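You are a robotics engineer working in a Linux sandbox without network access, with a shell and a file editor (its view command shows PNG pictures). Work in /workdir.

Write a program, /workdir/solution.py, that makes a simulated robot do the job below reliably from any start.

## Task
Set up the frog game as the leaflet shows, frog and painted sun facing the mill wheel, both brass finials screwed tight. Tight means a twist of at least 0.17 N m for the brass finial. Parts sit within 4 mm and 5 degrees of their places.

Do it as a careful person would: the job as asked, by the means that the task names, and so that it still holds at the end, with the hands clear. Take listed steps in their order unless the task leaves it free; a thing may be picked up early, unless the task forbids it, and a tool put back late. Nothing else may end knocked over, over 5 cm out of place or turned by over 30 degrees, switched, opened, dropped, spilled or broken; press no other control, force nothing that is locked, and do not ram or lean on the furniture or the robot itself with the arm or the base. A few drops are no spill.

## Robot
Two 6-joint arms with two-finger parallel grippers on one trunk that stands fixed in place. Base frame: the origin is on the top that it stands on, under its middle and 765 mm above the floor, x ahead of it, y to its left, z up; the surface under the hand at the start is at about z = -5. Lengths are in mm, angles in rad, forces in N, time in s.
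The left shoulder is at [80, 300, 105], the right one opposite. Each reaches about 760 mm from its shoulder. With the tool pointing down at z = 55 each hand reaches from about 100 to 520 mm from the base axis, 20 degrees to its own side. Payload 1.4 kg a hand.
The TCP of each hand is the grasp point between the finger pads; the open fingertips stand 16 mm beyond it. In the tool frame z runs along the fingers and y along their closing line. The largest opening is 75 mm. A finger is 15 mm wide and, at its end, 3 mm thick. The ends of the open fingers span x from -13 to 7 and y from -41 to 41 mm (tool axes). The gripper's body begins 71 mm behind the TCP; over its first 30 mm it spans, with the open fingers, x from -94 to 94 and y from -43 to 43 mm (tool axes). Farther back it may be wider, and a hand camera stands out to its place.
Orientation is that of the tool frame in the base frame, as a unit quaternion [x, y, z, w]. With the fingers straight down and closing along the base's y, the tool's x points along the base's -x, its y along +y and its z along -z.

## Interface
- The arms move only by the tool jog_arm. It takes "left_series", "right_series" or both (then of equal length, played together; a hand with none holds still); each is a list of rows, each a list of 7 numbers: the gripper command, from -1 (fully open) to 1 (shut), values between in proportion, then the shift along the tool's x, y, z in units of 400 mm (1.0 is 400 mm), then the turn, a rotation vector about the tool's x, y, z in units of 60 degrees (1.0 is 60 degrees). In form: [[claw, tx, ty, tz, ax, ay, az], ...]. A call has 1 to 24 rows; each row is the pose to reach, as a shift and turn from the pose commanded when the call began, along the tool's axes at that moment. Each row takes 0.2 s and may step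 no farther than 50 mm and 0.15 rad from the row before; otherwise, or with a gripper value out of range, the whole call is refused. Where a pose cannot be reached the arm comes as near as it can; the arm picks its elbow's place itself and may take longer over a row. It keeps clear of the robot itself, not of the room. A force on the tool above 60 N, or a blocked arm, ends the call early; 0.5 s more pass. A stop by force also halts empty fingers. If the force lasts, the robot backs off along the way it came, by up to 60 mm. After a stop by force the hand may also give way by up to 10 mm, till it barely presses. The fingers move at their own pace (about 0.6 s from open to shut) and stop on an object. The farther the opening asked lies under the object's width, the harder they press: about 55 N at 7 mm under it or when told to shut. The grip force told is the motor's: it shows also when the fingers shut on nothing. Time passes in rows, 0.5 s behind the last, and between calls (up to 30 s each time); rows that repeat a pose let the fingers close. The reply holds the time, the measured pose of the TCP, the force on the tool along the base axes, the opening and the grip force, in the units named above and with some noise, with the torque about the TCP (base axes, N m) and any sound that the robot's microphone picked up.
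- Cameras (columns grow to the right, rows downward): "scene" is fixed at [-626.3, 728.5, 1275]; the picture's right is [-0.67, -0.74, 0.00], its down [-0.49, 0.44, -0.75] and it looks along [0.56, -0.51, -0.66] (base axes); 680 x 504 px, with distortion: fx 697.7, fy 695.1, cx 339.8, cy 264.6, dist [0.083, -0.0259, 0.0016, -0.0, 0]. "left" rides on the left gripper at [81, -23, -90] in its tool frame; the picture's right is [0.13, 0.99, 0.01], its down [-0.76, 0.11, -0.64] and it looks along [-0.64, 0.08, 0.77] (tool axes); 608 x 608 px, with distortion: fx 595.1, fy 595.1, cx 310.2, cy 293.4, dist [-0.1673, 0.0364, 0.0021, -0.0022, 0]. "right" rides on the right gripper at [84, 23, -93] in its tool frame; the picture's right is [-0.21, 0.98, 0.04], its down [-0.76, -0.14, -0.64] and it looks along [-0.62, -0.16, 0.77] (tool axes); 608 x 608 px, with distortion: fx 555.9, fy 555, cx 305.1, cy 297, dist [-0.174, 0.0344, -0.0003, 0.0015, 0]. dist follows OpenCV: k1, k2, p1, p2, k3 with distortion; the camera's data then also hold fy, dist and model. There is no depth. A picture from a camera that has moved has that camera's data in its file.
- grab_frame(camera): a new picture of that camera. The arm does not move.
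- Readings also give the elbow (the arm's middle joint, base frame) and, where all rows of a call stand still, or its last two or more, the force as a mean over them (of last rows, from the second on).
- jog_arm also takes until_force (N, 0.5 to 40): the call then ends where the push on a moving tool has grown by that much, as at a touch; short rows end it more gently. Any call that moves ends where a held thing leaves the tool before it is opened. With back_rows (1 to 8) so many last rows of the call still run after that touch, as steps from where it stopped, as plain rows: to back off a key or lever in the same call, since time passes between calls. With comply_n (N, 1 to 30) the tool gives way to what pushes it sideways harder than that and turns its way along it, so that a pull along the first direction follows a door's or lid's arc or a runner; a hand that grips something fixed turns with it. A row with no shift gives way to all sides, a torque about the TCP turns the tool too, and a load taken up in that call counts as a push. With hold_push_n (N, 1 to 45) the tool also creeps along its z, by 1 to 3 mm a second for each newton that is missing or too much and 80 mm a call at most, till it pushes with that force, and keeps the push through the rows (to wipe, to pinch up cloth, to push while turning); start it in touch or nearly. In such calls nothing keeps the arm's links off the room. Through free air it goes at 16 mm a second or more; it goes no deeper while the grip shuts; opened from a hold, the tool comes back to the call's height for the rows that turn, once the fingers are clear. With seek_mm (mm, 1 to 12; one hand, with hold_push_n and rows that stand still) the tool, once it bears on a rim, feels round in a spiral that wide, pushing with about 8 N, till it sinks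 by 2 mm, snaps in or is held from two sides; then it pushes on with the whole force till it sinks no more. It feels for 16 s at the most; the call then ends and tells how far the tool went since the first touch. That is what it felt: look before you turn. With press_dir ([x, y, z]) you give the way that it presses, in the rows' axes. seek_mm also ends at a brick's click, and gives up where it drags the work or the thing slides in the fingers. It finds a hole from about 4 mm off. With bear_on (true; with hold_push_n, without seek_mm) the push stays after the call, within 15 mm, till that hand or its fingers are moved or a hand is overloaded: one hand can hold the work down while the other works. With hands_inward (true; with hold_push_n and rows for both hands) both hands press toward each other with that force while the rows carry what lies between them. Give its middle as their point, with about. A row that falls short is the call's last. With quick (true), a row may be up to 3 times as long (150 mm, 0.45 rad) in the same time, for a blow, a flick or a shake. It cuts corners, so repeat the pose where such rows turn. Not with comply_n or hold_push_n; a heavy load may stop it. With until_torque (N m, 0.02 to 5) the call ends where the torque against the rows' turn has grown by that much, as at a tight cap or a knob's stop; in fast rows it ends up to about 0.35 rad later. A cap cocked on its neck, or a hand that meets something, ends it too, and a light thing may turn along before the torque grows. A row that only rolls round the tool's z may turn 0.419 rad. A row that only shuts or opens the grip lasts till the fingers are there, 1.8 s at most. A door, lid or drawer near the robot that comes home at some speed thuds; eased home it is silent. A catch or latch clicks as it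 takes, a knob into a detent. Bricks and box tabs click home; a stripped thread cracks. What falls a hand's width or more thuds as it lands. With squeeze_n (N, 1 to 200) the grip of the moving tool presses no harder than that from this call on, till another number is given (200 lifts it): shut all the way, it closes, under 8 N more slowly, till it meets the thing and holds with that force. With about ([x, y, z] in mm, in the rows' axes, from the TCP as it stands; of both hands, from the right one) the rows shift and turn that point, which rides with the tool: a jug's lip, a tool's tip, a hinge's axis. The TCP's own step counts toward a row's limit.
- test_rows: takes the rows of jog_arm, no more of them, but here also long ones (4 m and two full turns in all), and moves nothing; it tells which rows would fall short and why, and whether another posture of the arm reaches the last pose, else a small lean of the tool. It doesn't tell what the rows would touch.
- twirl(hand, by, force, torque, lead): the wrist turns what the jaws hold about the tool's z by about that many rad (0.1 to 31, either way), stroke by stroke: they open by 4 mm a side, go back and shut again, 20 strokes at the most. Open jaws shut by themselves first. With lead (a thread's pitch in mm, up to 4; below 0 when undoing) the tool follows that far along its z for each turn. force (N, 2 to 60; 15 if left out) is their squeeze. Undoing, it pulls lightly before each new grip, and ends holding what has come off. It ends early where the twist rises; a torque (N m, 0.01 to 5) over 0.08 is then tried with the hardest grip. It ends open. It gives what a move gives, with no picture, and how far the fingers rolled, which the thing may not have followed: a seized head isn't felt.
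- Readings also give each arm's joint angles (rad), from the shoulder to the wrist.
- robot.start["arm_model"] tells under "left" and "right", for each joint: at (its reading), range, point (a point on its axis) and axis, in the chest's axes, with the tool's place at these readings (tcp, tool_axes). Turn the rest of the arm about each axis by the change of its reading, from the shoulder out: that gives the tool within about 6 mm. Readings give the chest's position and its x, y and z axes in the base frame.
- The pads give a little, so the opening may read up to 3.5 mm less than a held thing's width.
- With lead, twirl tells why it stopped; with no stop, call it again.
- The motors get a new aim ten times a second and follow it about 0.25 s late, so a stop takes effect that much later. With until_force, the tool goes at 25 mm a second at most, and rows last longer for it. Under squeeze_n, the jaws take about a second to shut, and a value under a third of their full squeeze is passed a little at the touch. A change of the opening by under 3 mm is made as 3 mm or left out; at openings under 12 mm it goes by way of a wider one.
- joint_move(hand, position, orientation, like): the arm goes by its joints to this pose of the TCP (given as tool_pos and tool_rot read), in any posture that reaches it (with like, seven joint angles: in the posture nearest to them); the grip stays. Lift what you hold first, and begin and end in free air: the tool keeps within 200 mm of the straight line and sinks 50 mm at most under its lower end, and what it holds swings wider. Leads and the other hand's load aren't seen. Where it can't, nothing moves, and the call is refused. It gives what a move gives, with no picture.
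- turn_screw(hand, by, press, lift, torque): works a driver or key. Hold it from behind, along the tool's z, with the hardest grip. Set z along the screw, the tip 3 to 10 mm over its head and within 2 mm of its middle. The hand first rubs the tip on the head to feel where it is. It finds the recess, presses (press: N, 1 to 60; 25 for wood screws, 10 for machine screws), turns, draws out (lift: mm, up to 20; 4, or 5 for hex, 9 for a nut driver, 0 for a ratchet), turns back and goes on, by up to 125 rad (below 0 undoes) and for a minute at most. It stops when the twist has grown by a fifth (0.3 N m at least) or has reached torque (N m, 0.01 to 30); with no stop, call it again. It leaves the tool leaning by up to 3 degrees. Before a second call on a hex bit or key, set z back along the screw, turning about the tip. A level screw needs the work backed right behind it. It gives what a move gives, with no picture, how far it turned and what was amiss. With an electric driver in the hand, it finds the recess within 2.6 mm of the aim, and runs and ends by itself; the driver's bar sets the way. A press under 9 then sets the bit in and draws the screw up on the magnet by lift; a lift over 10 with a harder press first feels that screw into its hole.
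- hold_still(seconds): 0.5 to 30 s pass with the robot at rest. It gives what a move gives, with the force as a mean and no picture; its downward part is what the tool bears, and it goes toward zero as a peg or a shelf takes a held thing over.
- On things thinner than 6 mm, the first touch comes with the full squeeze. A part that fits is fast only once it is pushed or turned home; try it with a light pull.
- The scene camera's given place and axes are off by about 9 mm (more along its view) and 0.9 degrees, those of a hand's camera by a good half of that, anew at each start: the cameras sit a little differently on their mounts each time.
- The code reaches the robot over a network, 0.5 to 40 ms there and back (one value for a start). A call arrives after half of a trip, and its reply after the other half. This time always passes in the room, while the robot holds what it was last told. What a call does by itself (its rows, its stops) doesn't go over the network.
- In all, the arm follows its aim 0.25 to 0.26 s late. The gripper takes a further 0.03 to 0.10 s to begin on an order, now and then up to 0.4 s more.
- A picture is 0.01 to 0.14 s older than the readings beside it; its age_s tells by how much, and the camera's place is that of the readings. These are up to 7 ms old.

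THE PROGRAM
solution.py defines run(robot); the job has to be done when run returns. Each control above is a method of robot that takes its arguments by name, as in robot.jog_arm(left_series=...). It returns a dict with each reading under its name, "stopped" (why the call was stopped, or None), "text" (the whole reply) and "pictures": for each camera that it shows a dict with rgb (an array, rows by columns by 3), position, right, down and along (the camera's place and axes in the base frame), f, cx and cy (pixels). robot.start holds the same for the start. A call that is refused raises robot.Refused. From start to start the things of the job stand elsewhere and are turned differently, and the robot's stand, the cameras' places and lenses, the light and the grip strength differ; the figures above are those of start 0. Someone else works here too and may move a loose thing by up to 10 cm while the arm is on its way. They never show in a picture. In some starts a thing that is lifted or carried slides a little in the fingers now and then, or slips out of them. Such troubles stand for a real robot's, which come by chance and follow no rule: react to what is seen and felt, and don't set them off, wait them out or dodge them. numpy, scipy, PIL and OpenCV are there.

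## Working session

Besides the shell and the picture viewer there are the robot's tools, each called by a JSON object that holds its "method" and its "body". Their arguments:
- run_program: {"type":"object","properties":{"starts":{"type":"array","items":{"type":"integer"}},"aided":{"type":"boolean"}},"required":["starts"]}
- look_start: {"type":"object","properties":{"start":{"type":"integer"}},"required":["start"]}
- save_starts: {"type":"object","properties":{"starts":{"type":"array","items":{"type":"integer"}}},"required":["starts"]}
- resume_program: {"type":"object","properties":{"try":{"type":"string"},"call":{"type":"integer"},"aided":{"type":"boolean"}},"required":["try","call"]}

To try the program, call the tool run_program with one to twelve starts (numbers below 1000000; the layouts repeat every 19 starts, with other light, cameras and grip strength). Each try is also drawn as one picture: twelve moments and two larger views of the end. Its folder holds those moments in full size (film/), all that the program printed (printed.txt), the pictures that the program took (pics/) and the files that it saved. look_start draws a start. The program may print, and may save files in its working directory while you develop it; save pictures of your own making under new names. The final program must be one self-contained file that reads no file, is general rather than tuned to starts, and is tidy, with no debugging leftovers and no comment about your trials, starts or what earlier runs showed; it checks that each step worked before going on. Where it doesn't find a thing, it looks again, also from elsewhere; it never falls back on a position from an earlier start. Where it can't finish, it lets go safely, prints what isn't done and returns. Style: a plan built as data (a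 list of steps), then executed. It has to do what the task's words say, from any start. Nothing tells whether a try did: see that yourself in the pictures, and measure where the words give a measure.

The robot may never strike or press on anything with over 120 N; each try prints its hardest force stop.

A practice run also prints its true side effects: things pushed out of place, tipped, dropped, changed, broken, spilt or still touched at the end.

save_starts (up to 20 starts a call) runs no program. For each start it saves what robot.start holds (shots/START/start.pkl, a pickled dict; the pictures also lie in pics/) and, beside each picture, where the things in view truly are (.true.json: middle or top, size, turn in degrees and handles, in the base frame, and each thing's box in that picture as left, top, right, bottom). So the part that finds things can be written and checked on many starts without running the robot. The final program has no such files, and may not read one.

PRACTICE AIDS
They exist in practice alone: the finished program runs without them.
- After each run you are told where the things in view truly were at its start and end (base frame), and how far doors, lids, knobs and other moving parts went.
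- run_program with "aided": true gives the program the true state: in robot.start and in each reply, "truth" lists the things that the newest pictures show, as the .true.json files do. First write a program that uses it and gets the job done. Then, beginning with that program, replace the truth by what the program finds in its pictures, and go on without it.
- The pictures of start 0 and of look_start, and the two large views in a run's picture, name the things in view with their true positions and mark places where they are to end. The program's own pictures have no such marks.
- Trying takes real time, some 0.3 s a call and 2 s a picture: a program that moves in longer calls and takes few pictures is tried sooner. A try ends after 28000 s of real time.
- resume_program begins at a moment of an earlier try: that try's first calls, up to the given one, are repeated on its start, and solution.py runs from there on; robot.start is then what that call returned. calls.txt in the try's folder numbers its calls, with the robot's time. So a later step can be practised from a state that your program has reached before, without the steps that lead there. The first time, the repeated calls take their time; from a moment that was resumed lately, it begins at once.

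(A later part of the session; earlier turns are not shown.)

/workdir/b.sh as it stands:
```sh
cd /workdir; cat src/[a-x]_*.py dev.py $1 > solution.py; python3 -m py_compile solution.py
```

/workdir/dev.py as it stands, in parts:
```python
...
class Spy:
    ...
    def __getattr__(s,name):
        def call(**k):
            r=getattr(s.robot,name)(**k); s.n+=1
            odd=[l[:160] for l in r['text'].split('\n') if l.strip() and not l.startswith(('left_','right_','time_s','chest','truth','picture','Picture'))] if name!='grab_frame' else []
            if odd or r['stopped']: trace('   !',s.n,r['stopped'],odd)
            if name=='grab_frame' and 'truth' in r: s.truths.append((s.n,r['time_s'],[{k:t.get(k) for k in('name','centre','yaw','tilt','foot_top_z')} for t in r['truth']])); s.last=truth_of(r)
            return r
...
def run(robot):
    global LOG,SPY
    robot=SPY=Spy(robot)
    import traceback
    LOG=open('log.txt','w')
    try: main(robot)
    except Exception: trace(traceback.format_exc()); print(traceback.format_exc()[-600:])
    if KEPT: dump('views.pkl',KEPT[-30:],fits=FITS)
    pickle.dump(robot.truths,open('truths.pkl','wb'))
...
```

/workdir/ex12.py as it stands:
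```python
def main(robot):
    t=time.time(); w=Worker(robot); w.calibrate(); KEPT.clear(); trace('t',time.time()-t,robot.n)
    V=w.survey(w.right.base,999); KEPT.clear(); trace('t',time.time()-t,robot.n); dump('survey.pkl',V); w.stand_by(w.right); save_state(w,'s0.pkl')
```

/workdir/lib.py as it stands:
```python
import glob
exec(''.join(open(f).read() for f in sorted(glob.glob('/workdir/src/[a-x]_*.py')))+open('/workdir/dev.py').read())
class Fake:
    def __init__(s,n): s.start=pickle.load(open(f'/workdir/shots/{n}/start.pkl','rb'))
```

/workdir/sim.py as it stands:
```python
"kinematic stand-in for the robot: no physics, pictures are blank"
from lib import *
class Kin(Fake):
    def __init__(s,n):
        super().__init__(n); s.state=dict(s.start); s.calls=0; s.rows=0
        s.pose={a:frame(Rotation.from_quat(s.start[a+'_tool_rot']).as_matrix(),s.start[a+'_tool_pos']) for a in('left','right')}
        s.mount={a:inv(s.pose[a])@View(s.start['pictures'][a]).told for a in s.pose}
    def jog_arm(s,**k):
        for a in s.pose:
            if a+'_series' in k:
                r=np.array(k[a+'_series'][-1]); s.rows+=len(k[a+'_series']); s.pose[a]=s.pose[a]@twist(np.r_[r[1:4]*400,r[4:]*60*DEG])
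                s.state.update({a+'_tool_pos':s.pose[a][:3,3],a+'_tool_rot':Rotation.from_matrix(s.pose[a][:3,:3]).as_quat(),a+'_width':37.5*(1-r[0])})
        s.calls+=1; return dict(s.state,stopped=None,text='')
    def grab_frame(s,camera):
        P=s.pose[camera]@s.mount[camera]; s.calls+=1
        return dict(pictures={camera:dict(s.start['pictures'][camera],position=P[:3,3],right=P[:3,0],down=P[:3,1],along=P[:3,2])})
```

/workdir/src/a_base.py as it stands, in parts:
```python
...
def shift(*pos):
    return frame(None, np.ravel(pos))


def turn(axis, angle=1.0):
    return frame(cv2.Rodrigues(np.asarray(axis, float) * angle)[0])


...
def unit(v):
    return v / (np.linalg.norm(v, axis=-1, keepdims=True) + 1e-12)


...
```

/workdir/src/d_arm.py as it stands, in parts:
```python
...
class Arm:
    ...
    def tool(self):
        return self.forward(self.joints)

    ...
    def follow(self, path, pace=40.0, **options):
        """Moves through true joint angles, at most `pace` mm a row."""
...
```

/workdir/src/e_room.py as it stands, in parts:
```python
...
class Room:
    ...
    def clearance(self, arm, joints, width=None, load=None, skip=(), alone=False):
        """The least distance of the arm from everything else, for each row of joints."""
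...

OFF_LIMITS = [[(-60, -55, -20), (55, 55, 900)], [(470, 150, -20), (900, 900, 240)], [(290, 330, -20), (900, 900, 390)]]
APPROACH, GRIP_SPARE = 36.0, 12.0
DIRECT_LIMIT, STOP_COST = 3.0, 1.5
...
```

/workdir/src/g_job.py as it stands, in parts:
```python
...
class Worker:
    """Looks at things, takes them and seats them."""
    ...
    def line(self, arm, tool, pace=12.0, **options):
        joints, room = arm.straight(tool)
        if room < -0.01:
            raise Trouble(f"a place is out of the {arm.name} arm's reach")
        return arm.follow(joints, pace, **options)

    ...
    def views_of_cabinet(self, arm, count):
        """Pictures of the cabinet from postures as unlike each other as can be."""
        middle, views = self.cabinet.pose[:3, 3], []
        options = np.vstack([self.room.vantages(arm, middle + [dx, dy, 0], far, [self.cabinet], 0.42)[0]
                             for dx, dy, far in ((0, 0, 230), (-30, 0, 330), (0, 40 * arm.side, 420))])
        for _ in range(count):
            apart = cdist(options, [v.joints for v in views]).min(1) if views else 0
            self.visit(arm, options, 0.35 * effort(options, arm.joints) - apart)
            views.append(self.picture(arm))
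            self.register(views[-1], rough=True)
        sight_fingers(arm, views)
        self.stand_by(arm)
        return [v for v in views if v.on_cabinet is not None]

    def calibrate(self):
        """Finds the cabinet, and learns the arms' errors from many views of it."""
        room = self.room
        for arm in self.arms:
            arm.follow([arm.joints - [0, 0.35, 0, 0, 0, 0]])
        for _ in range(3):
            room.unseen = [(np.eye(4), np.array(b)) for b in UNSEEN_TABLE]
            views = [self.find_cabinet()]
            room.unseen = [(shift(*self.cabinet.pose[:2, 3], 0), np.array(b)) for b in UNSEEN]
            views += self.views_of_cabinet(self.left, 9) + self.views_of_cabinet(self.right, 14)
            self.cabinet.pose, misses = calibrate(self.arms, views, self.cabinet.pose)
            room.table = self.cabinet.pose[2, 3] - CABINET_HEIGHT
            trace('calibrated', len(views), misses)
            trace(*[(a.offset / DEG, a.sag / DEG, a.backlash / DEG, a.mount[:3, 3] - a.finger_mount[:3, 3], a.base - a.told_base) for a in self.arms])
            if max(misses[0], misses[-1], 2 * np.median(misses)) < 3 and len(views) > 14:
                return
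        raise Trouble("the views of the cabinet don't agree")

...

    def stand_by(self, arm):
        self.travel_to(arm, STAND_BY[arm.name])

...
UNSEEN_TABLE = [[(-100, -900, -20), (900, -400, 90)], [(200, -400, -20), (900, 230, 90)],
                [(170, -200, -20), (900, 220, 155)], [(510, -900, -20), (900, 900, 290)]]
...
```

View /workdir/v/a.png

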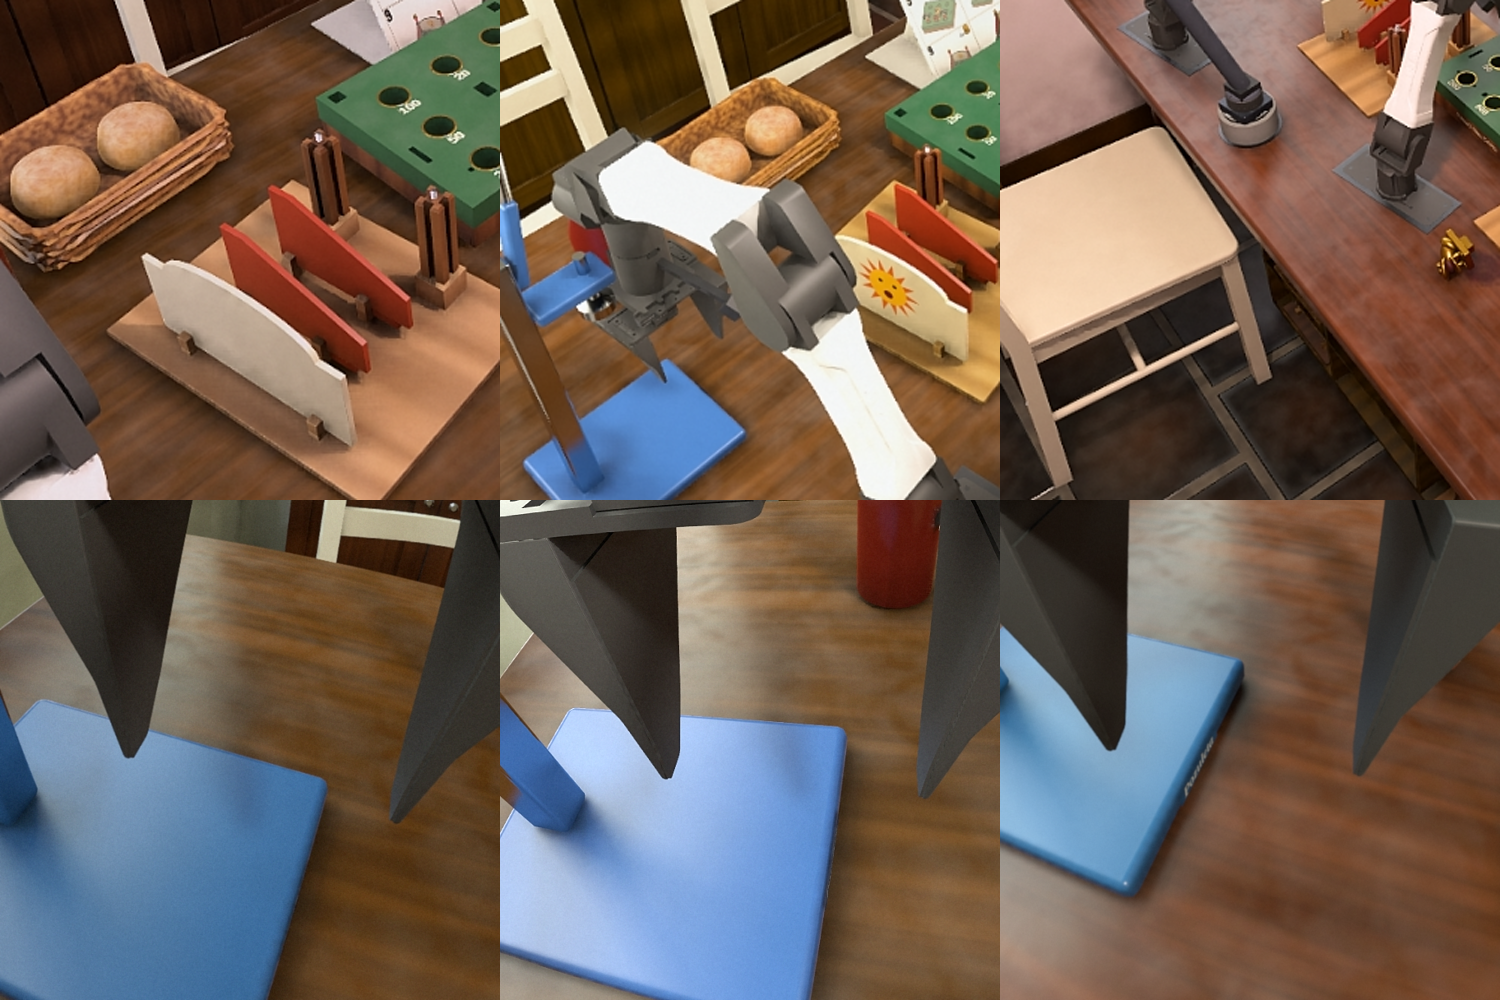

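```bash
cd /workdir; python3 - <<'E'
s=open('src/g_job.py').read()
s=s.replace('''        for arm in self.arms:
            arm.follow([arm.joints - [0, 0.35, 0, 0, 0, 0]])
        for _ in range(3):''','''        for arm in self.arms:
            self.draw_in(arm)
        for _ in range(3):''')
s=s.replace('''    def stand_by(self''','''    def draw_in(self, arm):
        """Brings the hand in toward its own shoulder, level, since something may hang over it; then raises it."""
        out = (arm.tool[:3, 3] - arm.base) * [1, 1, 0]
        self.line(arm, shift(190 * unit(out) - out + 8 * Z) @ arm.tool, 25.0)
        self.line(arm, shift(0, 0, 120) @ arm.tool @ turn(Y, -0.5), 40.0)

    def stand_by(self''')
open('src/g_job.py','w').write(s)
s=open('src/e_room.py').read()
a=s.index('OFF_LIMITS = '); b=s.index('APPROACH, GRIP')
s=s[:a]+'''OFF_LIMITS = [[(-60, -55, -20), (55, 55, 900)], [(475, 175, -20), (900, 900, 230)], [(560, 90, -20), (900, 900, 230)],
              [(300, 345, -20), (900, 900, 600)], [(370, 290, -20), (900, 900, 600)]]
'''+s[b:]
open('src/e_room.py','w').write(s)
s=open('dev.py').read()
s=s.replace("(s.n,r['time_s'],[","(s.n,[").replace("('left_','right_','time_s'","('left','right','time_s'")
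s=s.replace("print(traceback.format_exc()[-600:])","print(traceback.format_exc()[-100:])")
open('dev.py','w').write(s)
E
cat > t13.py <<'E'
from sim import *
for s in range(19):
    K=Kin(s); w=Worker(K); R,L=w.arms; w.room.unseen = [(np.eye(4), np.array(b)) for b in UNSEEN_TABLE]
    for arm in w.arms: w.draw_in(arm)
    print(s,[w.room.clearance(a,a.joints) for a in w.arms],end=' ')
    for arm in w.arms: w.stand_by(arm)
    print([w.room.clearance(a,a.joints) for a in w.arms])
E
python3 t13.py | head -20; sh b.sh ex12.py
```

```text
Traceback (most recent call last):
  File "/workdir/t13.py", line 4, in <module>
    for arm in w.arms: w.draw_in(arm)
                       ~~~~~~~~~^^^^^
  File "<string>", line 1423, in draw_in
  File "<string>", line 1288, in line
lib.Trouble: a place is out of the right arm's reach
```

{"method": "run_program", "body": {"starts": [3], "aided": true}}

```text
start 3: the program ran to its end; ended at 2 s after 1 calls; force stops 0; side effects: none; picture: runs/029_start3/film.png
truly, at the start (base frame, mm): frog game cabinet middle [400.0, -336.0, 27.0], turned -96.0 degrees; grooved post middle [272.0, -115.0, 75.0], turned -171.0 degrees; side fence middle [334.0, 9.0, 61.0], turned -86.0 degrees; mill fork middle [306.0, -518.0, 31.0], turned -96.0 degrees; arched bridge middle [123.0, -645.0, 13.0], turned 53.0 degrees; grooved post middle [412.0, -106.0, 75.0], turned 94.0 degrees; side fence middle [338.0, -50.0, 61.0], turned -86.0 degrees; mill fork middle [275.0, -563.0, 30.0], turned -74.0 degrees; arched bridge middle [223.0, -541.0, 31.0], turned 68.0 degrees; sun panel middle [330.0, 69.0, 74.0], turned 4.0 degrees; mill wheel middle [419.0, -655.0, 21.0], turned 159.0 degrees; brass frog middle [206.0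, -457.0, 30.0], turned 46.0 degrees; brass finial middle [490.0, -569.0, 10.0], turned 83.0 degrees; brass finial middle [284.0, -691.0, 21.0], turned -104.0 degrees; crown capper middle [414.0, 371.0, 181.0], turned -6.0 degrees; frog board middle [287.0, -606.0, 13.0], turned -96.0 degrees
truly, at the end (base frame, mm): frog game cabinet middle [400.0, -336.0, 27.0], turned -96.0 degrees; grooved post middle [272.0, -115.0, 75.0], turned -171.0 degrees; side fence middle [334.0, 9.0, 61.0], turned -86.0 degrees; mill fork middle [306.0, -518.0, 31.0], turned -96.0 degrees; arched bridge middle [123.0, -645.0, 13.0], turned 53.0 degrees; grooved post middle [412.0, -106.0, 75.0], turned 94.0 degrees; side fence middle [338.0, -50.0, 61.0], turned -86.0 degrees; mill fork middle [275.0, -563.0, 30.0], turned -74.0 degrees; arched bridge middle [223.0, -541.0, 31.0], turned 68.0 degrees; sun panel middle [330.0, 69.0, 74.0], turned 4.0 degrees; mill wheel middle [419.0, -655.0, 21.0], turned 159.0 degrees; brass frog middle [206.0, -457.0, 30.0], turned 46.0 degrees; brass finial middle [490.0, -569.0, 10.0], turned 83.0 degrees; brass finial middle [284.0, -691.0, 21.0], turned -104.0 degrees; crown capper middle [414.0, 371.0, 181.0], turned -6.0 degrees; frog board middle [287.0, -606.0, 13.0], turned -96.0 degrees
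 is out of the {arm.name} arm's reach")
<run_path>.Trouble: a place is out of the right arm's reach
```

```bash
cd /workdir; for s in 3; do grep -v 'register\|^(' runs/029_start$s/log.txt | cut -c1-200 | awk '/^   !/{n++; if(n>3) next} {print}'; done
```

```text
Traceback (most recent call last):
  File "solution.py", line 1661, in run
    try: main(robot)
         ~~~~^^^^^^^
  File "solution.py", line 1669, in main
    t=time.time(); w=Worker(robot); w.calibrate(); KEPT.clear(); trace('t',time.time()-t,robot.n)
                                    ~~~~~~~~~~~^^
  File "solution.py", line 1381, in calibrate
    self.draw_in(arm)
    ~~~~~~~~~~~~^^^^^
  File "solution.py", line 1423, in draw_in
    self.line(arm, shift(0, 0, 120) @ arm.tool @ turn(Y, -0.5), 40.0)
    ~~~~~~~~~^^^^^^^^^^^^^^^^^^^^^^^^^^^^^^^^^^^^^^^^^^^^^^^^^^^^^^^^
  File "solution.py", line 1288, in line
    raise Trouble(f"a place is out of the {arm.name} arm's reach")
<run_path>.Trouble: a place is out of the right arm's reach
```

```bash
cd /workdir; python3 - <<'E'
s=open('src/g_job.py').read()
s=s.replace("        self.line(arm, shift(0, 0, 120) @ arm.tool @ turn(Y, -0.5), 40.0)\n","        self.stand_by(arm)\n")
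s=s.replace('''        for arm in self.arms:
            self.draw_in(arm)
        for _ in range(3):
            room.unseen = [(np.eye(4), np.array(b)) for b in UNSEEN_TABLE]
''','''        anywhere = room.unseen = [(np.eye(4), np.array(b)) for b in UNSEEN_TABLE]
        for arm in self.arms:
            self.draw_in(arm)
        for _ in range(3):
            room.unseen = anywhere
''')
open('src/g_job.py','w').write(s)
E
cat > t13.py <<'E'
from sim import *
for s in range(19):
    K=Kin(s); w=Worker(K); R,L=w.arms; w.room.unseen = [(np.eye(4), np.array(b)) for b in UNSEEN_TABLE]
    for arm in w.arms: w.draw_in(arm)
    print(s,[w.room.clearance(a,a.joints) for a in w.arms],K.rows)
E
python3 t13.py | head -20; sh b.sh ex12.py
```

```text
0 [array([36.]), array([36.])] 35
1 [array([36.]), array([36.])] 38
2 [array([36.]), array([36.])] 33
3 [array([36.]), array([36.])] 38
4 [array([36.]), array([36.])] 33
5 [array([36.]), array([36.])] 34
6 [array([36.]), array([36.])] 37
7 [array([36.]), array([36.])] 36
8 [array([36.]), array([36.])] 34
9 [array([36.]), array([36.])] 34
10 [array([36.]), array([36.])] 38
11 [array([36.]), array([36.])] 34
12 [array([36.]), array([36.])] 36
13 [array([36.]), array([36.])] 38
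14 [array([36.]), array([36.])] 36
15 [array([36.]), array([36.])] 38
16 [array([36.]), array([36.])] 35
17 [array([36.]), array([36.])] 38
18 [array([36.]), array([36.])] 38
```

{"method": "run_program", "body": {"starts": [3,4], "aided": true}}

```text
start 3: the program ran to its end; ended at 245 s after 138 calls; force stops 0; side effects: none; picture: runs/030_start3/film.png
truly, at the start (base frame, mm): frog game cabinet middle [400.0, -336.0, 27.0], turned -96.0 degrees; grooved post middle [272.0, -115.0, 75.0], turned -171.0 degrees; side fence middle [334.0, 9.0, 61.0], turned -86.0 degrees; mill fork middle [306.0, -518.0, 31.0], turned -96.0 degrees; arched bridge middle [123.0, -645.0, 13.0], turned 53.0 degrees; grooved post middle [412.0, -106.0, 75.0], turned 94.0 degrees; side fence middle [338.0, -50.0, 61.0], turned -86.0 degrees; mill fork middle [275.0, -563.0, 30.0], turned -74.0 degrees; arched bridge middle [223.0, -541.0, 31.0], turned 68.0 degrees; sun panel middle [330.0, 69.0, 74.0], turned 4.0 degrees; mill wheel middle [419.0, -655.0, 21.0], turned 159.0 degrees; brass frog middle [206.0, -457.0, 30.0], turned 46.0 degrees; brass finial middle [490.0, -569.0, 10.0], turned 83.0 degrees; brass finial middle [284.0, -691.0, 21.0], turned -104.0 degrees; crown capper middle [414.0, 371.0, 181.0], turned -6.0 degrees; frog board middle [287.0, -606.0, 13.0], turned -96.0 degrees
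truly, at the end (base frame, mm): frog game cabinet middle [400.0, -336.0, 27.0], turned -96.0 degrees; grooved post middle [272.0, -115.0, 75.0], turned -171.0 degrees; side fence middle [334.0, 9.0, 61.0], turned -86.0 degrees; mill fork middle [306.0, -518.0, 31.0], turned -96.0 degrees; arched bridge middle [123.0, -645.0, 13.0], turned 53.0 degrees; grooved post middle [412.0, -106.0, 75.0], turned 94.0 degrees; side fence middle [338.0, -50.0, 61.0], turned -86.0 degrees; mill fork middle [275.0, -563.0, 30.0], turned -74.0 degrees; arched bridge middle [223.0, -541.0, 31.0], turned 68.0 degrees; sun panel middle [330.0, 69.0, 74.0], turned 4.0 degrees; mill wheel middle [419.0, -655.0, 21.0], turned 159.0 degrees; brass frog middle [206.0, -457.0, 30.0], turned 46.0 degrees; brass finial middle [490.0, -569.0, 10.0], turned 83.0 degrees; brass finial middle [284.0, -691.0, 21.0], turned -104.0 degrees; fence board middle [336.0, -20.0, 16.0], turned -86.0 degrees; frog board middle [287.0, -606.0, 13.0], turned -96.0 degrees
truly, parts that move: capper bell slides from 0 (shut) to 20 (open) mm: -0 at the start, -0 to -0 on the way, -0 at the end

start 4: the program ran to its end; ended at 269 s after 142 calls; force stops 0; side effects: none; picture: runs/030_start4/film.png
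truly, at the start (base frame, mm): frog game cabinet middle [377.0, -324.0, 31.0], turned -98.0 degrees; grooved post middle [222.0, -103.0, 79.0], turned -90.0 degrees; side fence middle [290.0, 18.0, 65.0], turned -90.0 degrees; mill fork middle [257.0, -498.0, 34.0], turned 171.0 degrees; arched bridge middle [52.0, -636.0, 25.0], turned -123.0 degrees; grooved post middle [362.0, -102.0, 79.0], turned 90.0 degrees; side fence middle [291.0, -42.0, 65.0], turned -90.0 degrees; mill fork middle [267.0, -561.0, 35.0], turned -107.0 degrees; arched bridge middle [272.0, -598.0, 17.0], turned 21.0 degrees; sun panel middle [290.0, 78.0, 78.0], turned -180.0 degrees; mill wheel middle [392.0, -625.0, 25.0], turned -133.0 degrees; brass frog middle [175.0, -441.0, 34.0], turned 10.0 degrees; brass finial middle [461.0, -548.0, 13.0], turned 82.0 degrees; brass finial middle [374.0, -709.0, 25.0], turned 55.0 degrees; crown capper middle [422.0, 381.0, 185.0], turned -8.0 degrees; frog board middle [253.0, -589.0, 17.0], turned -98.0 degrees
truly, at the end (base frame, mm): frog game cabinet middle [377.0, -324.0, 31.0], turned -98.0 degrees; grooved post middle [222.0, -103.0, 79.0], turned -90.0 degrees; side fence middle [290.0, 18.0, 65.0], turned -90.0 degrees; mill fork middle [257.0, -498.0, 34.0], turned 171.0 degrees; arched bridge middle [52.0, -636.0, 25.0], turned -123.0 degrees; grooved post middle [362.0, -102.0, 79.0], turned 90.0 degrees; side fence middle [291.0, -42.0, 65.0], turned -90.0 degrees; mill fork middle [267.0, -561.0, 35.0], turned -107.0 degrees; arched bridge middle [272.0, -598.0, 17.0], turned 21.0 degrees; sun panel middle [290.0, 78.0, 78.0], turned -180.0 degrees; mill wheel middle [392.0, -625.0, 25.0], turned -133.0 degrees; brass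 frog middle [175.0, -441.0, 34.0], turned 10.0 degrees; brass finial middle [461.0, -548.0, 13.0], turned 82.0 degrees; brass finial middle [374.0, -709.0, 25.0], turned 55.0 degrees; capper bell middle [420.0, 367.0, 265.0], slid to -0.0 (shut 0.0, open 20.0); crown capper middle [422.0, 381.0, 185.0], turned -8.0 degrees
truly, parts that move: capper bell slides from 0 (shut) to 20 (open) mm: -0 at the start, -0 to -0 on the way, -0 at the end; capper lever turns from -80 (shut) to 20 (open) degrees: -80 at the start, -80 to -80 on the way, -80 at the end
```

```bash
cd /workdir; for s in 3 4; do grep -v 'register\|^(' runs/030_start$s/log.txt | cut -c1-200 | awk '/^   !/{n++; if(n>3) next} {print}'; done
```

```text
fingers left 0.80 [-8.32 0.24 -4.38] [-0.22 -0.25 -0.04]
fingers right 0.71 [4.41 3.22 0.07] [0.02 0.12 -0.39]
calibrated 23 [0.54 0.50 0.82 0.45 0.06 0.90 0.46 0.16 0.18 0.33 0.41 1.34 0.94 0.16 0.70 0.91 2.42 0.80 0.65 0.53 0.20 0.46 0.45]
t 119.24 64
survey 30 369 [257.0 93.0 40.0 14.0]
t 227.49 136
STATE s0.pkl call 138
fingers left 0.80 [-1.46 -7.05 0.02] [0.20 0.25 0.20]
fingers right 0.84 [0.88 3.93 -7.61] [-0.47 -0.43 -0.20]
calibrated 24 [0.78 2.04 0.47 0.70 0.63 0.20 0.45 0.25 0.32 2.79 1.02 0.45 0.16 0.25 0.61 7.30 0.75 1.17 0.54 0.31 0.53 1.18 0.54 0.90]
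t 115.42 62
survey 30 256 [269.0 89.0 33.0 13.0]
t 250.55 141
STATE s0.pkl call 142
```

{"method": "run_program", "body": {"starts": [0,1,2,6,8,9,12,14], "aided": true}}

```text
start 0: the program ran to its end; ended at 237 s after 131 calls; force stops 0; side effects: none; picture: runs/031_start0/film.png
truly, at the start (base frame, mm): frog game cabinet middle [431.0, -191.0, 26.0], turned -88.0 degrees; grooved post middle [227.0, -6.0, 73.0], turned 91.0 degrees; side fence middle [289.0, 118.0, 59.0], turned -86.0 degrees; mill fork middle [364.0, -384.0, 30.0], turned -88.0 degrees; arched bridge middle [198.0, -594.0, 10.0], turned -136.0 degrees; grooved post middle [367.0, 3.0, 73.0], turned 94.0 degrees; side fence middle [293.0, 58.0, 59.0], turned -86.0 degrees; mill fork middle [358.0, -420.0, 29.0], turned 8.0 degrees; arched bridge middle [337.0, -570.0, 12.0], turned 53.0 degrees; sun panel middle [295.0, 172.0, 70.0], turned -171.0 degrees; mill wheel middle [502.0, -530.0, 20.0], turned -81.0 degrees; brass frog middle [258.0, -418.0, 38.0], turned 92.0 degrees; brass finial middle [513.0, -435.0, 20.0], turned 106.0 degrees; brass finial middle [231.0, -364.0, 20.0], turned 125.0 degrees; unsealed sauce bottle middle [527.0, 358.0, 102.0], turned 55.0 degrees; frog board middle [357.0, -474.0, 11.0], turned -88.0 degrees
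truly, at the end (base frame, mm): frog game cabinet middle [431.0, -191.0, 26.0], turned -88.0 degrees; grooved post middle [227.0, -6.0, 73.0], turned 91.0 degrees; side fence middle [289.0, 118.0, 59.0], turned -86.0 degrees; mill fork middle [364.0, -384.0, 30.0], turned -88.0 degrees; arched bridge middle [198.0, -594.0, 10.0], turned -136.0 degrees; grooved post middle [367.0, 3.0, 73.0], turned 94.0 degrees; side fence middle [293.0, 58.0, 59.0], turned -86.0 degrees; mill fork middle [358.0, -420.0, 29.0], turned 8.0 degrees; arched bridge middle [337.0, -570.0, 12.0], turned 53.0 degrees; sun panel middle [295.0, 172.0, 70.0], turned -171.0 degrees; mill wheel middle [502.0, -530.0, 20.0], turned -81.0 degrees; brass frog middle [258.0, -418.0, 38.0], turned 92.0 degrees; brass finial middle [513.0, -435.0, 20.0], turned 106.0 degrees; brass finial middle [231.0, -364.0, 20.0], turned 125.0 degrees; capper bell middle [347.0, 496.0, 260.0], slid to -0.0 (shut 0.0, open 20.0); crown capper middle [347.0, 511.0, 180.0], turned 2.0 degrees
truly, parts that move: capper bell slides from 0 (shut) to 20 (open) mm: -0 at the start, -0 to -0 on the way, -0 at the end

start 1: the program ran to its end; ended at 291 s after 146 calls; force stops 0; side effects: none; picture: runs/031_start1/film.png
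truly, at the start (base frame, mm): frog game cabinet middle [439.0, -249.0, 31.0], turned -98.0 degrees; grooved post middle [267.0, -34.0, 78.0], turned 88.0 degrees; side fence middle [340.0, 84.0, 64.0], turned -92.0 degrees; mill fork middle [380.0, -435.0, 34.0], turned 88.0 degrees; arched bridge middle [214.0, -658.0, 17.0], turned 60.0 degrees; grooved post middle [407.0, -38.0, 78.0], turned 88.0 degrees; side fence middle [338.0, 24.0, 64.0], turned -92.0 degrees; mill fork middle [367.0, -517.0, 35.0], turned 180.0 degrees; arched bridge middle [476.0, -636.0, 17.0], turned -3.0 degrees; sun panel middle [342.0, 144.0, 77.0], turned 178.0 degrees; mill wheel middle [345.0, -660.0, 25.0], turned 146.0 degrees; brass frog middle [513.0, -569.0, 42.0], turned -38.0 degrees; brass finial middle [358.0, -570.0, 25.0], turned -170.0 degrees; brass finial middle [407.0, -501.0, 25.0], turned 26.0 degrees; crown capper middle [387.0, 438.0, 185.0], turned 0.0 degrees; unsealed sauce bottle middle [567.0, 286.0, 107.0], turned -26.0 degrees
truly, at the end (base frame, mm): frog game cabinet middle [439.0, -249.0, 31.0], turned -98.0 degrees; grooved post middle [267.0, -34.0, 78.0], turned 88.0 degrees; side fence middle [340.0, 84.0, 64.0], turned -92.0 degrees; mill fork middle [380.0, -435.0, 34.0], turned 88.0 degrees; arched bridge middle [214.0, -658.0, 17.0], turned 60.0 degrees; grooved post middle [407.0, -38.0, 78.0], turned 88.0 degrees; side fence middle [338.0, 24.0, 64.0], turned -92.0 degrees; arched bridge middle [476.0, -636.0, 17.0], turned -3.0 degrees; sun panel middle [342.0, 144.0, 77.0], turned 178.0 degrees; mill wheel middle [345.0, -660.0, 25.0], turned 146.0 degrees; brass frog middle [513.0, -569.0, 42.0], turned -38.0 degrees; brass finial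 middle [407.0, -501.0, 25.0], turned 26.0 degrees; capper bell middle [387.0, 423.0, 265.0], slid to -0.0 (shut 0.0, open 20.0); crown capper middle [387.0, 438.0, 185.0], turned 0.0 degrees; frog board middle [357.0, -547.0, 16.0], turned -90.0 degrees; fence board middle [340.0, 54.0, 19.0], turned -92.0 degrees
truly, parts that move: capper bell slides from 0 (shut) to 20 (open) mm: -0 at the start, -0 to -0 on the way, -0 at the end

start 2: the program ran to its end; ended at 264 s after 141 calls; force stops 0; side effects: none; picture: runs/031_start2/film.png
truly, at the start (base frame, mm): frog game cabinet middle [472.0, -211.0, 27.0], turned -85.0 degrees; grooved post middle [302.0, -34.0, 74.0], turned 95.0 degrees; side fence middle [362.0, 91.0, 60.0], turned -85.0 degrees; mill fork middle [412.0, -407.0, 31.0], turned -85.0 degrees; arched bridge middle [224.0, -601.0, 20.0], turned -71.0 degrees; grooved post middle [442.0, -23.0, 74.0], turned 9.0 degrees; side fence middle [367.0, 31.0, 60.0], turned -85.0 degrees; mill fork middle [395.0, -474.0, 30.0], turned -166.0 degrees; arched bridge middle [350.0, -611.0, 13.0], turned -15.0 degrees; sun panel middle [358.0, 151.0, 73.0], turned 5.0 degrees; mill wheel middle [470.0, -469.0, 21.0], turned 95.0 degrees; brass frog middle [364.0, -430.0, 38.0], turned 103.0 degrees; brass finial middle [514.0, -530.0, 21.0], turned 124.0 degrees; brass finial middle [538.0, -433.0, 21.0], turned -150.0 degrees; unsealed sauce bottle middle [593.0, 288.0, 103.0], turned 53.0 degrees; crown capper middle [361.0, 487.0, 181.0], turned 5.0 degrees
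truly, at the end (base frame, mm): frog game cabinet middle [472.0, -211.0, 27.0], turned -85.0 degrees; grooved post middle [302.0, -34.0, 74.0], turned 95.0 degrees; side fence middle [362.0, 91.0, 60.0], turned -85.0 degrees; mill fork middle [412.0, -407.0, 31.0], turned -85.0 degrees; arched bridge middle [224.0, -601.0, 20.0], turned -71.0 degrees; grooved post middle [442.0, -23.0, 74.0], turned 9.0 degrees; side fence middle [367.0, 31.0, 60.0], turned -85.0 degrees; mill fork middle [395.0, -474.0, 30.0], turned -166.0 degrees; arched bridge middle [350.0, -611.0, 13.0], turned -15.0 degrees; sun panel middle [358.0, 151.0, 73.0], turned 5.0 degrees; mill wheel middle [470.0, -469.0, 21.0], turned 95.0 degrees; brass frog middle [364.0, -430.0, 38.0], turned 103.0 degrees; brass finial middle [514.0, -530.0, 21.0], turned 124.0 degrees; brass finial middle [538.0, -433.0, 21.0], turned -150.0 degrees; capper bell middle [363.0, 472.0, 261.0], slid to -0.0 (shut 0.0, open 20.0); crown capper middle [361.0, 487.0, 181.0], turned 5.0 degrees
truly, parts that move: capper bell slides from 0 (shut) to 20 (open) mm: -0 at the start, -0 to -0 on the way, -0 at the end

start 6: the program ran to its end; ended at 272 s after 138 calls; force stops 0; side effects: none; picture: runs/031_start6/film.png
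truly, at the start (base frame, mm): frog game cabinet middle [431.0, -278.0, 28.0], turned -89.0 degrees; grooved post middle [243.0, -93.0, 75.0], turned 95.0 degrees; side fence middle [302.0, 32.0, 61.0], turned -85.0 degrees; mill fork middle [336.0, -469.0, 31.0], turned 113.0 degrees; arched bridge middle [174.0, -665.0, 10.0], turned -165.0 degrees; grooved post middle [382.0, -82.0, 75.0], turned 0.0 degrees; side fence middle [307.0, -27.0, 61.0], turned -85.0 degrees; mill fork middle [342.0, -526.0, 31.0], turned -92.0 degrees; arched bridge middle [403.0, -589.0, 14.0], turned -89.0 degrees; sun panel middle [298.0, 92.0, 74.0], turned -175.0 degrees; mill wheel middle [386.0, -668.0, 21.0], turned 176.0 degrees; brass frog middle [252.0, -373.0, 28.0], turned 158.0 degrees; brass finial middle [476.0, -649.0, 22.0], turned 42.0 degrees; brass finial middle [453.0, -509.0, 22.0], turned 78.0 degrees; unsealed sauce bottle middle [511.0, 216.0, 104.0], turned 42.0 degrees; crown capper middle [362.0, 426.0, 182.0], turned 1.0 degrees
truly, at the end (base frame, mm): frog game cabinet middle [431.0, -278.0, 28.0], turned -89.0 degrees; grooved post middle [243.0, -93.0, 75.0], turned 95.0 degrees; side fence middle [302.0, 32.0, 61.0], turned -85.0 degrees; mill fork middle [336.0, -469.0, 31.0], turned 113.0 degrees; arched bridge middle [174.0, -665.0, 10.0], turned -165.0 degrees; grooved post middle [382.0, -82.0, 75.0], turned 0.0 degrees; side fence middle [307.0, -27.0, 61.0], turned -85.0 degrees; mill fork middle [342.0, -526.0, 31.0], turned -92.0 degrees; arched bridge middle [403.0, -589.0, 14.0], turned -89.0 degrees; sun panel middle [298.0, 92.0, 74.0], turned -175.0 degrees; mill wheel middle [386.0, -668.0, 21.0], turned 176.0 degrees; brass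 frog middle [252.0, -373.0, 28.0], turned 158.0 degrees; brass finial middle [476.0, -649.0, 22.0], turned 42.0 degrees; brass finial middle [453.0, -509.0, 22.0], turned 78.0 degrees; capper bell middle [362.0, 411.0, 262.0], slid to -0.0 (shut 0.0, open 20.0); crown capper middle [362.0, 426.0, 182.0], turned 1.0 degrees
truly, parts that move: capper bell slides from 0 (shut) to 20 (open) mm: -0 at the start, -0 to -0 on the way, -0 at the end

start 8: the program ran to its end; ended at 257 s after 136 calls; force stops 0; side effects: none; picture: runs/031_start8/film.png
truly, at the start (base frame, mm): frog game cabinet middle [448.0, -241.0, 27.0], turned -89.0 degrees; grooved post middle [298.0, -33.0, 74.0], turned 4.0 degrees; side fence middle [347.0, 97.0, 60.0], turned -81.0 degrees; mill fork middle [375.0, -432.0, 31.0], turned -89.0 degrees; arched bridge middle [186.0, -638.0, 9.0], turned -37.0 degrees; grooved post middle [436.0, -10.0, 74.0], turned 6.0 degrees; side fence middle [357.0, 38.0, 60.0], turned -81.0 degrees; mill fork middle [376.0, -492.0, 31.0], turned -89.0 degrees; arched bridge middle [442.0, -514.0, 13.0], turned 41.0 degrees; sun panel middle [338.0, 156.0, 73.0], turned 9.0 degrees; mill wheel middle [470.0, -596.0, 21.0], turned -125.0 degrees; brass frog middle [295.0, -519.0, 38.0], turned 56.0 degrees; brass finial middle [245.0, -416.0, 21.0], turned -5.0 degrees; brass finial middle [531.0, -536.0, 21.0], turned -42.0 degrees; unsealed sauce bottle middle [532.0, 306.0, 103.0], turned 54.0 degrees; crown capper middle [384.0, 463.0, 181.0], turned 1.0 degrees
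truly, at the end (base frame, mm): frog game cabinet middle [448.0, -241.0, 27.0], turned -89.0 degrees; grooved post middle [298.0, -33.0, 74.0], turned 4.0 degrees; side fence middle [347.0, 97.0, 60.0], turned -81.0 degrees; mill fork middle [375.0, -432.0, 31.0], turned -89.0 degrees; arched bridge middle [186.0, -638.0, 9.0], turned -37.0 degrees; grooved post middle [436.0, -10.0, 74.0], turned 6.0 degrees; side fence middle [357.0, 38.0, 60.0], turned -81.0 degrees; mill fork middle [376.0, -492.0, 31.0], turned -89.0 degrees; arched bridge middle [442.0, -514.0, 13.0], turned 41.0 degrees; sun panel middle [338.0, 156.0, 73.0], turned 9.0 degrees; mill wheel middle [470.0, -596.0, 21.0], turned -125.0 degrees; brass frog middle [295.0, -519.0, 38.0], turned 56.0 degrees; brass finial middle [245.0, -416.0, 21.0], turned -5.0 degrees; brass finial middle [531.0, -536.0, 21.0], turned -42.0 degrees; crown capper middle [384.0, 463.0, 181.0], turned 1.0 degrees; frog board middle [367.0, -522.0, 12.0], turned -89.0 degrees
truly, parts that move: capper bell slides from 0 (shut) to 20 (open) mm: -0 at the start, -0 to -0 on the way, -0 at the end

start 9: the program ran to its end; ended at 256 s after 140 calls; force stops 0; side effects: none; picture: runs/031_start9/film.png
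truly, at the start (base frame, mm): frog game cabinet middle [440.0, -316.0, 22.0], turned -93.0 degrees; grooved post middle [297.0, -83.0, 69.0], turned 86.0 degrees; side fence middle [374.0, 32.0, 55.0], turned -94.0 degrees; mill fork middle [357.0, -503.0, 26.0], turned -93.0 degrees; arched bridge middle [207.0, -724.0, 15.0], turned 170.0 degrees; grooved post middle [437.0, -92.0, 69.0], turned 86.0 degrees; side fence middle [370.0, -28.0, 55.0], turned -93.0 degrees; mill fork middle [326.0, -566.0, 25.0], turned -103.0 degrees; arched bridge middle [327.0, -615.0, 8.0], turned 135.0 degrees; sun panel middle [378.0, 92.0, 68.0], turned 176.0 degrees; mill wheel middle [538.0, -647.0, 6.0], turned -93.0 degrees; brass frog middle [238.0, -405.0, 20.0], turned 120.0 degrees; brass finial middle [503.0, -500.0, 16.0], turned 80.0 degrees; brass finial middle [456.0, -587.0, 16.0], turned -157.0 degrees; crown capper middle [416.0, 391.0, 176.0], turned -3.0 degrees; capper bell middle [416.0, 376.0, 256.0], slid to -0.0 (shut 0.0, open 20.0)
truly, at the end (base frame, mm): frog game cabinet middle [440.0, -316.0, 22.0], turned -93.0 degrees; grooved post middle [297.0, -83.0, 69.0], turned 86.0 degrees; side fence middle [374.0, 32.0, 55.0], turned -94.0 degrees; arched bridge middle [207.0, -724.0, 15.0], turned 170.0 degrees; grooved post middle [437.0, -92.0, 69.0], turned 86.0 degrees; side fence middle [370.0, -28.0, 55.0], turned -93.0 degrees; mill fork middle [326.0, -566.0, 25.0], turned -103.0 degrees; arched bridge middle [327.0, -615.0, 8.0], turned 135.0 degrees; sun panel middle [378.0, 92.0, 68.0], turned 176.0 degrees; mill wheel middle [538.0, -647.0, 6.0], turned -93.0 degrees; brass frog middle [238.0, -405.0, 20.0], turned 120.0 degrees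; brass finial middle [503.0, -500.0, 16.0], turned 80.0 degrees; brass finial middle [456.0, -587.0, 16.0], turned -157.0 degrees; capper bell middle [416.0, 376.0, 256.0], slid to -0.0 (shut 0.0, open 20.0); crown capper middle [416.0, 391.0, 176.0], turned -3.0 degrees; frog board middle [343.0, -592.0, 7.0], turned -93.0 degrees
truly, parts that move: capper bell slides from 0 (shut) to 20 (open) mm: -0 at the start, -0 to -0 on the way, -0 at the end

start 12: the program ran to its end; ended at 261 s after 139 calls; force stops 0; side effects: none; picture: runs/031_start12/film.png
truly, at the start (base frame, mm): frog game cabinet middle [440.0, -259.0, 26.0], turned -86.0 degrees; grooved post middle [250.0, -71.0, 74.0], turned 95.0 degrees; side fence middle [309.0, 54.0, 60.0], turned -85.0 degrees; mill fork middle [359.0, -475.0, 29.0], turned 84.0 degrees; arched bridge middle [260.0, -692.0, 20.0], turned -148.0 degrees; grooved post middle [389.0, -60.0, 74.0], turned 96.0 degrees; side fence middle [314.0, -6.0, 60.0], turned -85.0 degrees; mill fork middle [385.0, -494.0, 29.0], turned -91.0 degrees; arched bridge middle [362.0, -623.0, 29.0], turned -164.0 degrees; sun panel middle [305.0, 114.0, 73.0], turned 5.0 degrees; mill wheel middle [255.0, -399.0, 11.0], turned -112.0 degrees; brass frog middle [507.0, -641.0, 38.0], turned 98.0 degrees; brass finial middle [436.0, -485.0, 20.0], turned 54.0 degrees; brass finial middle [531.0, -473.0, 20.0], turned -120.0 degrees; unsealed sauce bottle middle [504.0, 283.0, 103.0], turned 15.0 degrees; frog board middle [373.0, -544.0, 12.0], turned -86.0 degrees
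truly, at the end (base frame, mm): frog game cabinet middle [440.0, -259.0, 26.0], turned -86.0 degrees; grooved post middle [250.0, -71.0, 74.0], turned 95.0 degrees; side fence middle [309.0, 54.0, 60.0], turned -85.0 degrees; mill fork middle [359.0, -475.0, 29.0], turned 84.0 degrees; arched bridge middle [260.0, -692.0, 20.0], turned -148.0 degrees; grooved post middle [389.0, -60.0, 74.0], turned 96.0 degrees; side fence middle [314.0, -6.0, 60.0], turned -85.0 degrees; mill fork middle [385.0, -494.0, 29.0], turned -91.0 degrees; arched bridge middle [362.0, -623.0, 29.0], turned -164.0 degrees; sun panel middle [305.0, 114.0, 73.0], turned 5.0 degrees; mill wheel middle [255.0, -399.0, 11.0], turned -112.0 degrees; brass frog middle [507.0, -641.0, 38.0], turned 98.0 degrees; brass finial middle [436.0, -485.0, 20.0], turned 54.0 degrees; brass finial middle [531.0, -473.0, 20.0], turned -120.0 degrees; capper bell middle [341.0, 426.0, 261.0], slid to -0.0 (shut 0.0, open 20.0); crown capper middle [340.0, 441.0, 180.0], turned 4.0 degrees
truly, parts that move: capper bell slides from 0 (shut) to 20 (open) mm: -0 at the start, -0 to -0 on the way, -0 at the end

start 14: the program ran to its end; ended at 233 s after 133 calls; force stops 0; side effects: none; picture: runs/031_start14/film.png
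truly, at the start (base frame, mm): frog game cabinet middle [357.0, -353.0, 30.0], turned -102.0 degrees; grooved post middle [247.0, -134.0, 77.0], turned 163.0 degrees; side fence middle [341.0, -32.0, 63.0], turned -102.0 degrees; mill fork middle [243.0, -522.0, 34.0], turned -102.0 degrees; arched bridge middle [18.0, -672.0, 13.0], turned -33.0 degrees; grooved post middle [384.0, -164.0, 77.0], turned 164.0 degrees; side fence middle [328.0, -90.0, 63.0], turned -102.0 degrees; mill fork middle [254.0, -563.0, 33.0], turned 67.0 degrees; arched bridge middle [148.0, -713.0, 16.0], turned 145.0 degrees; sun panel middle [354.0, 27.0, 76.0], turned -12.0 degrees; mill wheel middle [280.0, -620.0, 23.0], turned -154.0 degrees; brass frog middle [-2.0, -480.0, 20.0], turned 168.0 degrees; brass finial middle [381.0, -557.0, 24.0], turned -134.0 degrees; brass finial middle [275.0, -690.0, 24.0], turned -53.0 degrees; crown capper middle [456.0, 348.0, 184.0], turned -12.0 degrees; capper bell middle [452.0, 333.0, 264.0], slid to -0.0 (shut 0.0, open 20.0)
truly, at the end (base frame, mm): frog game cabinet middle [357.0, -353.0, 30.0], turned -102.0 degrees; grooved post middle [247.0, -134.0, 77.0], turned 163.0 degrees; side fence middle [341.0, -32.0, 63.0], turned -102.0 degrees; mill fork middle [243.0, -522.0, 34.0], turned -102.0 degrees; arched bridge middle [18.0, -672.0, 13.0], turned -33.0 degrees; grooved post middle [384.0, -164.0, 77.0], turned 164.0 degrees; side fence middle [328.0, -90.0, 63.0], turned -102.0 degrees; mill fork middle [254.0, -563.0, 33.0], turned 67.0 degrees; arched bridge middle [148.0, -713.0, 16.0], turned 145.0 degrees; sun panel middle [354.0, 27.0, 76.0], turned -12.0 degrees; mill wheel middle [280.0, -620.0, 23.0], turned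 -154.0 degrees; brass frog middle [-2.0, -480.0, 20.0], turned 168.0 degrees; brass finial middle [381.0, -557.0, 24.0], turned -134.0 degrees; brass finial middle [275.0, -690.0, 24.0], turned -53.0 degrees; capper bell middle [452.0, 333.0, 264.0], slid to -0.0 (shut 0.0, open 20.0); crown capper middle [456.0, 348.0, 184.0], turned -12.0 degrees
truly, parts that move: capper bell slides from 0 (shut) to 20 (open) mm: -0 at the start, -0 to -0 on the way, -0 at the end
```

```bash
cd /workdir; for s in 0 1 2 6 8 9 12 14; do echo == $s; grep -v 'register\|^(\|^fingers' runs/031_start$s/log.txt | cut -c1-200 | awk '/^   !/{n++; if(n>3) next} {print}'; done
```

```text
== 0
calibrated 23 [0.61 0.78 0.41 0.57 0.75 1.02 1.21 0.84 0.71 0.60 1.14 1.06 0.71 0.58 1.05 0.73 1.19 2.87 2.57 2.25 1.06 0.74 2.11]
t 121.97 61
survey 30 562 [293.0 99.0 11.0 1.00]
t 238.59 130
STATE s0.pkl call 131
== 1
calibrated 24 [0.72 0.99 0.68 0.62 1.14 1.40 0.94 0.36 0.52 0.50 2.10 1.85 0.52 0.61 0.89 3.24 0.46 0.38 0.67 0.52 0.15 0.18 0.66 1.06]
t 119.64 64
survey 30 434 [315.0 69.0 17.0 3.00]
t 269.47 145
STATE s0.pkl call 146
== 2
calibrated 24 [0.56 1.13 0.53 0.64 0.86 0.43 0.08 0.68 0.41 0.56 0.44 1.66 2.48 6.12 0.62 1.50 1.23 0.27 0.61 1.67 0.61 0.75 0.85 1.56]
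t 117.56 61
survey 30 378 [325.0 63.0 16.0 0.00]
t 250.09 139
STATE s0.pkl call 141
== 6
calibrated 23 [0.54 0.79 0.45 0.78 0.94 2.60 0.43 0.92 0.44 0.68 0.65 1.96 3.19 0.56 0.67 0.32 0.49 1.58 1.82 0.35 0.42 0.33 0.37]
t 112.67 60
survey 30 463 [271.0 109.0 22.0 2.00]
t 255.85 137
STATE s0.pkl call 138
== 8
calibrated 23 [0.25 0.67 1.37 0.18 0.46 1.22 1.44 0.82 1.04 0.30 0.98 5.51 0.69 20.0 6.45 0.37 1.68 1.21 1.38 0.23 0.41 1.39 2.80]
t 114.02 59
survey 30 307 [286.0 73.0 29.0 16.0]
t 241.93 135
STATE s0.pkl call 136
== 9
calibrated 24 [1.33 0.33 0.48 0.37 1.15 1.12 0.80 0.85 0.51 1.78 0.80 0.49 0.34 0.38 0.24 0.25 0.76 0.25 3.26 6.11 1.60 4.57 0.24 0.31]
t 113.63 61
survey 30 354 [279.0 66.0 42.0 17.0]
t 244.92 139
STATE s0.pkl call 140
== 12
calibrated 23 [0.67 0.40 0.31 1.51 0.27 0.57 0.37 0.73 0.56 0.47 1.12 0.55 0.32 0.59 0.90 1.14 0.79 0.82 0.34 0.12 2.19 0.68 1.08]
t 125.93 64
survey 30 513 [322.0 63.0 18.0 1.00]
t 252.56 138
STATE s0.pkl call 139
== 14
calibrated 24 [0.70 0.90 0.47 1.25 1.69 0.55 0.24 0.68 0.51 0.19 0.74 0.72 0.68 0.89 2.35 0.49 0.51 0.57 1.01 0.16 0.18 0.87 0.85 1.03]
t 108.75 62
survey 29 250 [240.0 69.0 42.0 53.0]
t 223.76 132
STATE s0.pkl call 133
```

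```bash
cd /workdir; grep 'register' runs/031_start8/log.txt | cut -c1-80 | paste - - ; grep '^(' runs/031_start8/log.txt | cut -c1-500; sed -n 20,62p runs/031_start8/calls.txt | awk '{printf "%s:%s%s ",$1,$2,substr($4,1,1)}'; python3 - <<'E'
import pickle
s=pickle.load(open('/workdir/shots/0/start.pkl','rb')); print({k:v for k,v in s['pictures']['left'].items() if k!='rgb'})
E
```

```text
   register right 744 781 [39.5 8.40 -29.1]	   register left 727 804 [18.1 18.1 -10.0]
   register left 692 758 [27.7 22.2 -13.7]	   register left 739 787 [21.8 26.5 -10.1]
   register left 727 804 [21.3 28.2 -11.3]	   register left 736 791 [22.8 22.4 -12.9]
   register left 756 792 [18.7 24.1 -9.96]	   register left 710 804 [19.0 18.8 -3.77]
   register left 699 764 [21.1 20.5 -8.84]	   register left 691 762 [27.2 26.9 -11.7]
   register right 739 804 [2.31 0.74 -31.0]	   register right 702 732 [12.7 -15.3 -14.5]
   register right 538 655 [14.9 12.6 -11.2]	   register right 588 604 [-10.2 45.0 -29.8]
   register right 385 490 [8.39 23.5 -8.33]	   register right 542 608 [10.3 20.5 -3.14]
   register right 496 568 [13.0 -2.68 0.61]	   register right 247 781 [20.5 79.2 -22.8]
   register right 680 712 [26.9 -14.5 0.28]	   register right 735 804 [12.9 -15.2 -13.1]
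   register right 486 541 [13.8 17.6 -24.0]	   register right 536 592 [11.0 21.6 -15.7]
   register right 717 804 [7.89 29.9 -20.6]	   register right 659 764 [13.4 22.4 -29.6]
([-0.37 -0.62 -0.09 -5.57 -1.34 -0.94] [0.00 0.04 0.06 -0.04 0.18 0.59] [0.15 0.02 0.00 0.03 -0.00 0.05] [0.08 0.39 0.74] [-3.64 1.37 -0.53]) ([0.47 0.30 0.13 -2.21 -0.42 2.71] [-0.00 0.02 -0.01 0.06 0.24 0.70] [0.09 0.04 0.01 0.02 0.04 0.05] [-0.14 -0.38 0.09] [3.07 -1.63 0.54])
20:40.2j 21:40.3g 22:45.1j 23:46.6j 24:46.6g 25:48.9j 26:48.9g 27:54.1j 28:55.9j 29:56.6j 30:56.6g 31:60.6j 32:60.6g 33:65.8j 34:69.2j 35:69.2g 36:74.0j 37:77.1j 38:77.1g 39:79.3j 40:79.4g 41:82.8j 42:82.8g 43:86.4j 44:86.4g 45:90.0j 46:90.0g 47:92.4j 48:92.4g 49:95.8j 50:95.8g 51:99.2j 52:99.2g 53:101.8j 54:101.8g 55:104.4j 56:104.4g 57:108.8j 58:108.8g 59:112.9j 60:114.2j 61:114.3g 62:118.9j {'position': array([318.8, 274.9, 196.7]), 'right': array([-0.1338,  0.9909, -0.0111]), 'down': array([0.7726, 0.1113, 0.6251]), 'along': array([ 0.6207,  0.075 , -0.7804]), 'f': 595.1, 'cx': 310.2, 'cy': 293.4, 'fy': 595.1, 'dist': array([-0.1673,  0.0364,  0.0021, -0.0022,  0.    ]), 'model': 'radial', 'age_s': 0.051}
```

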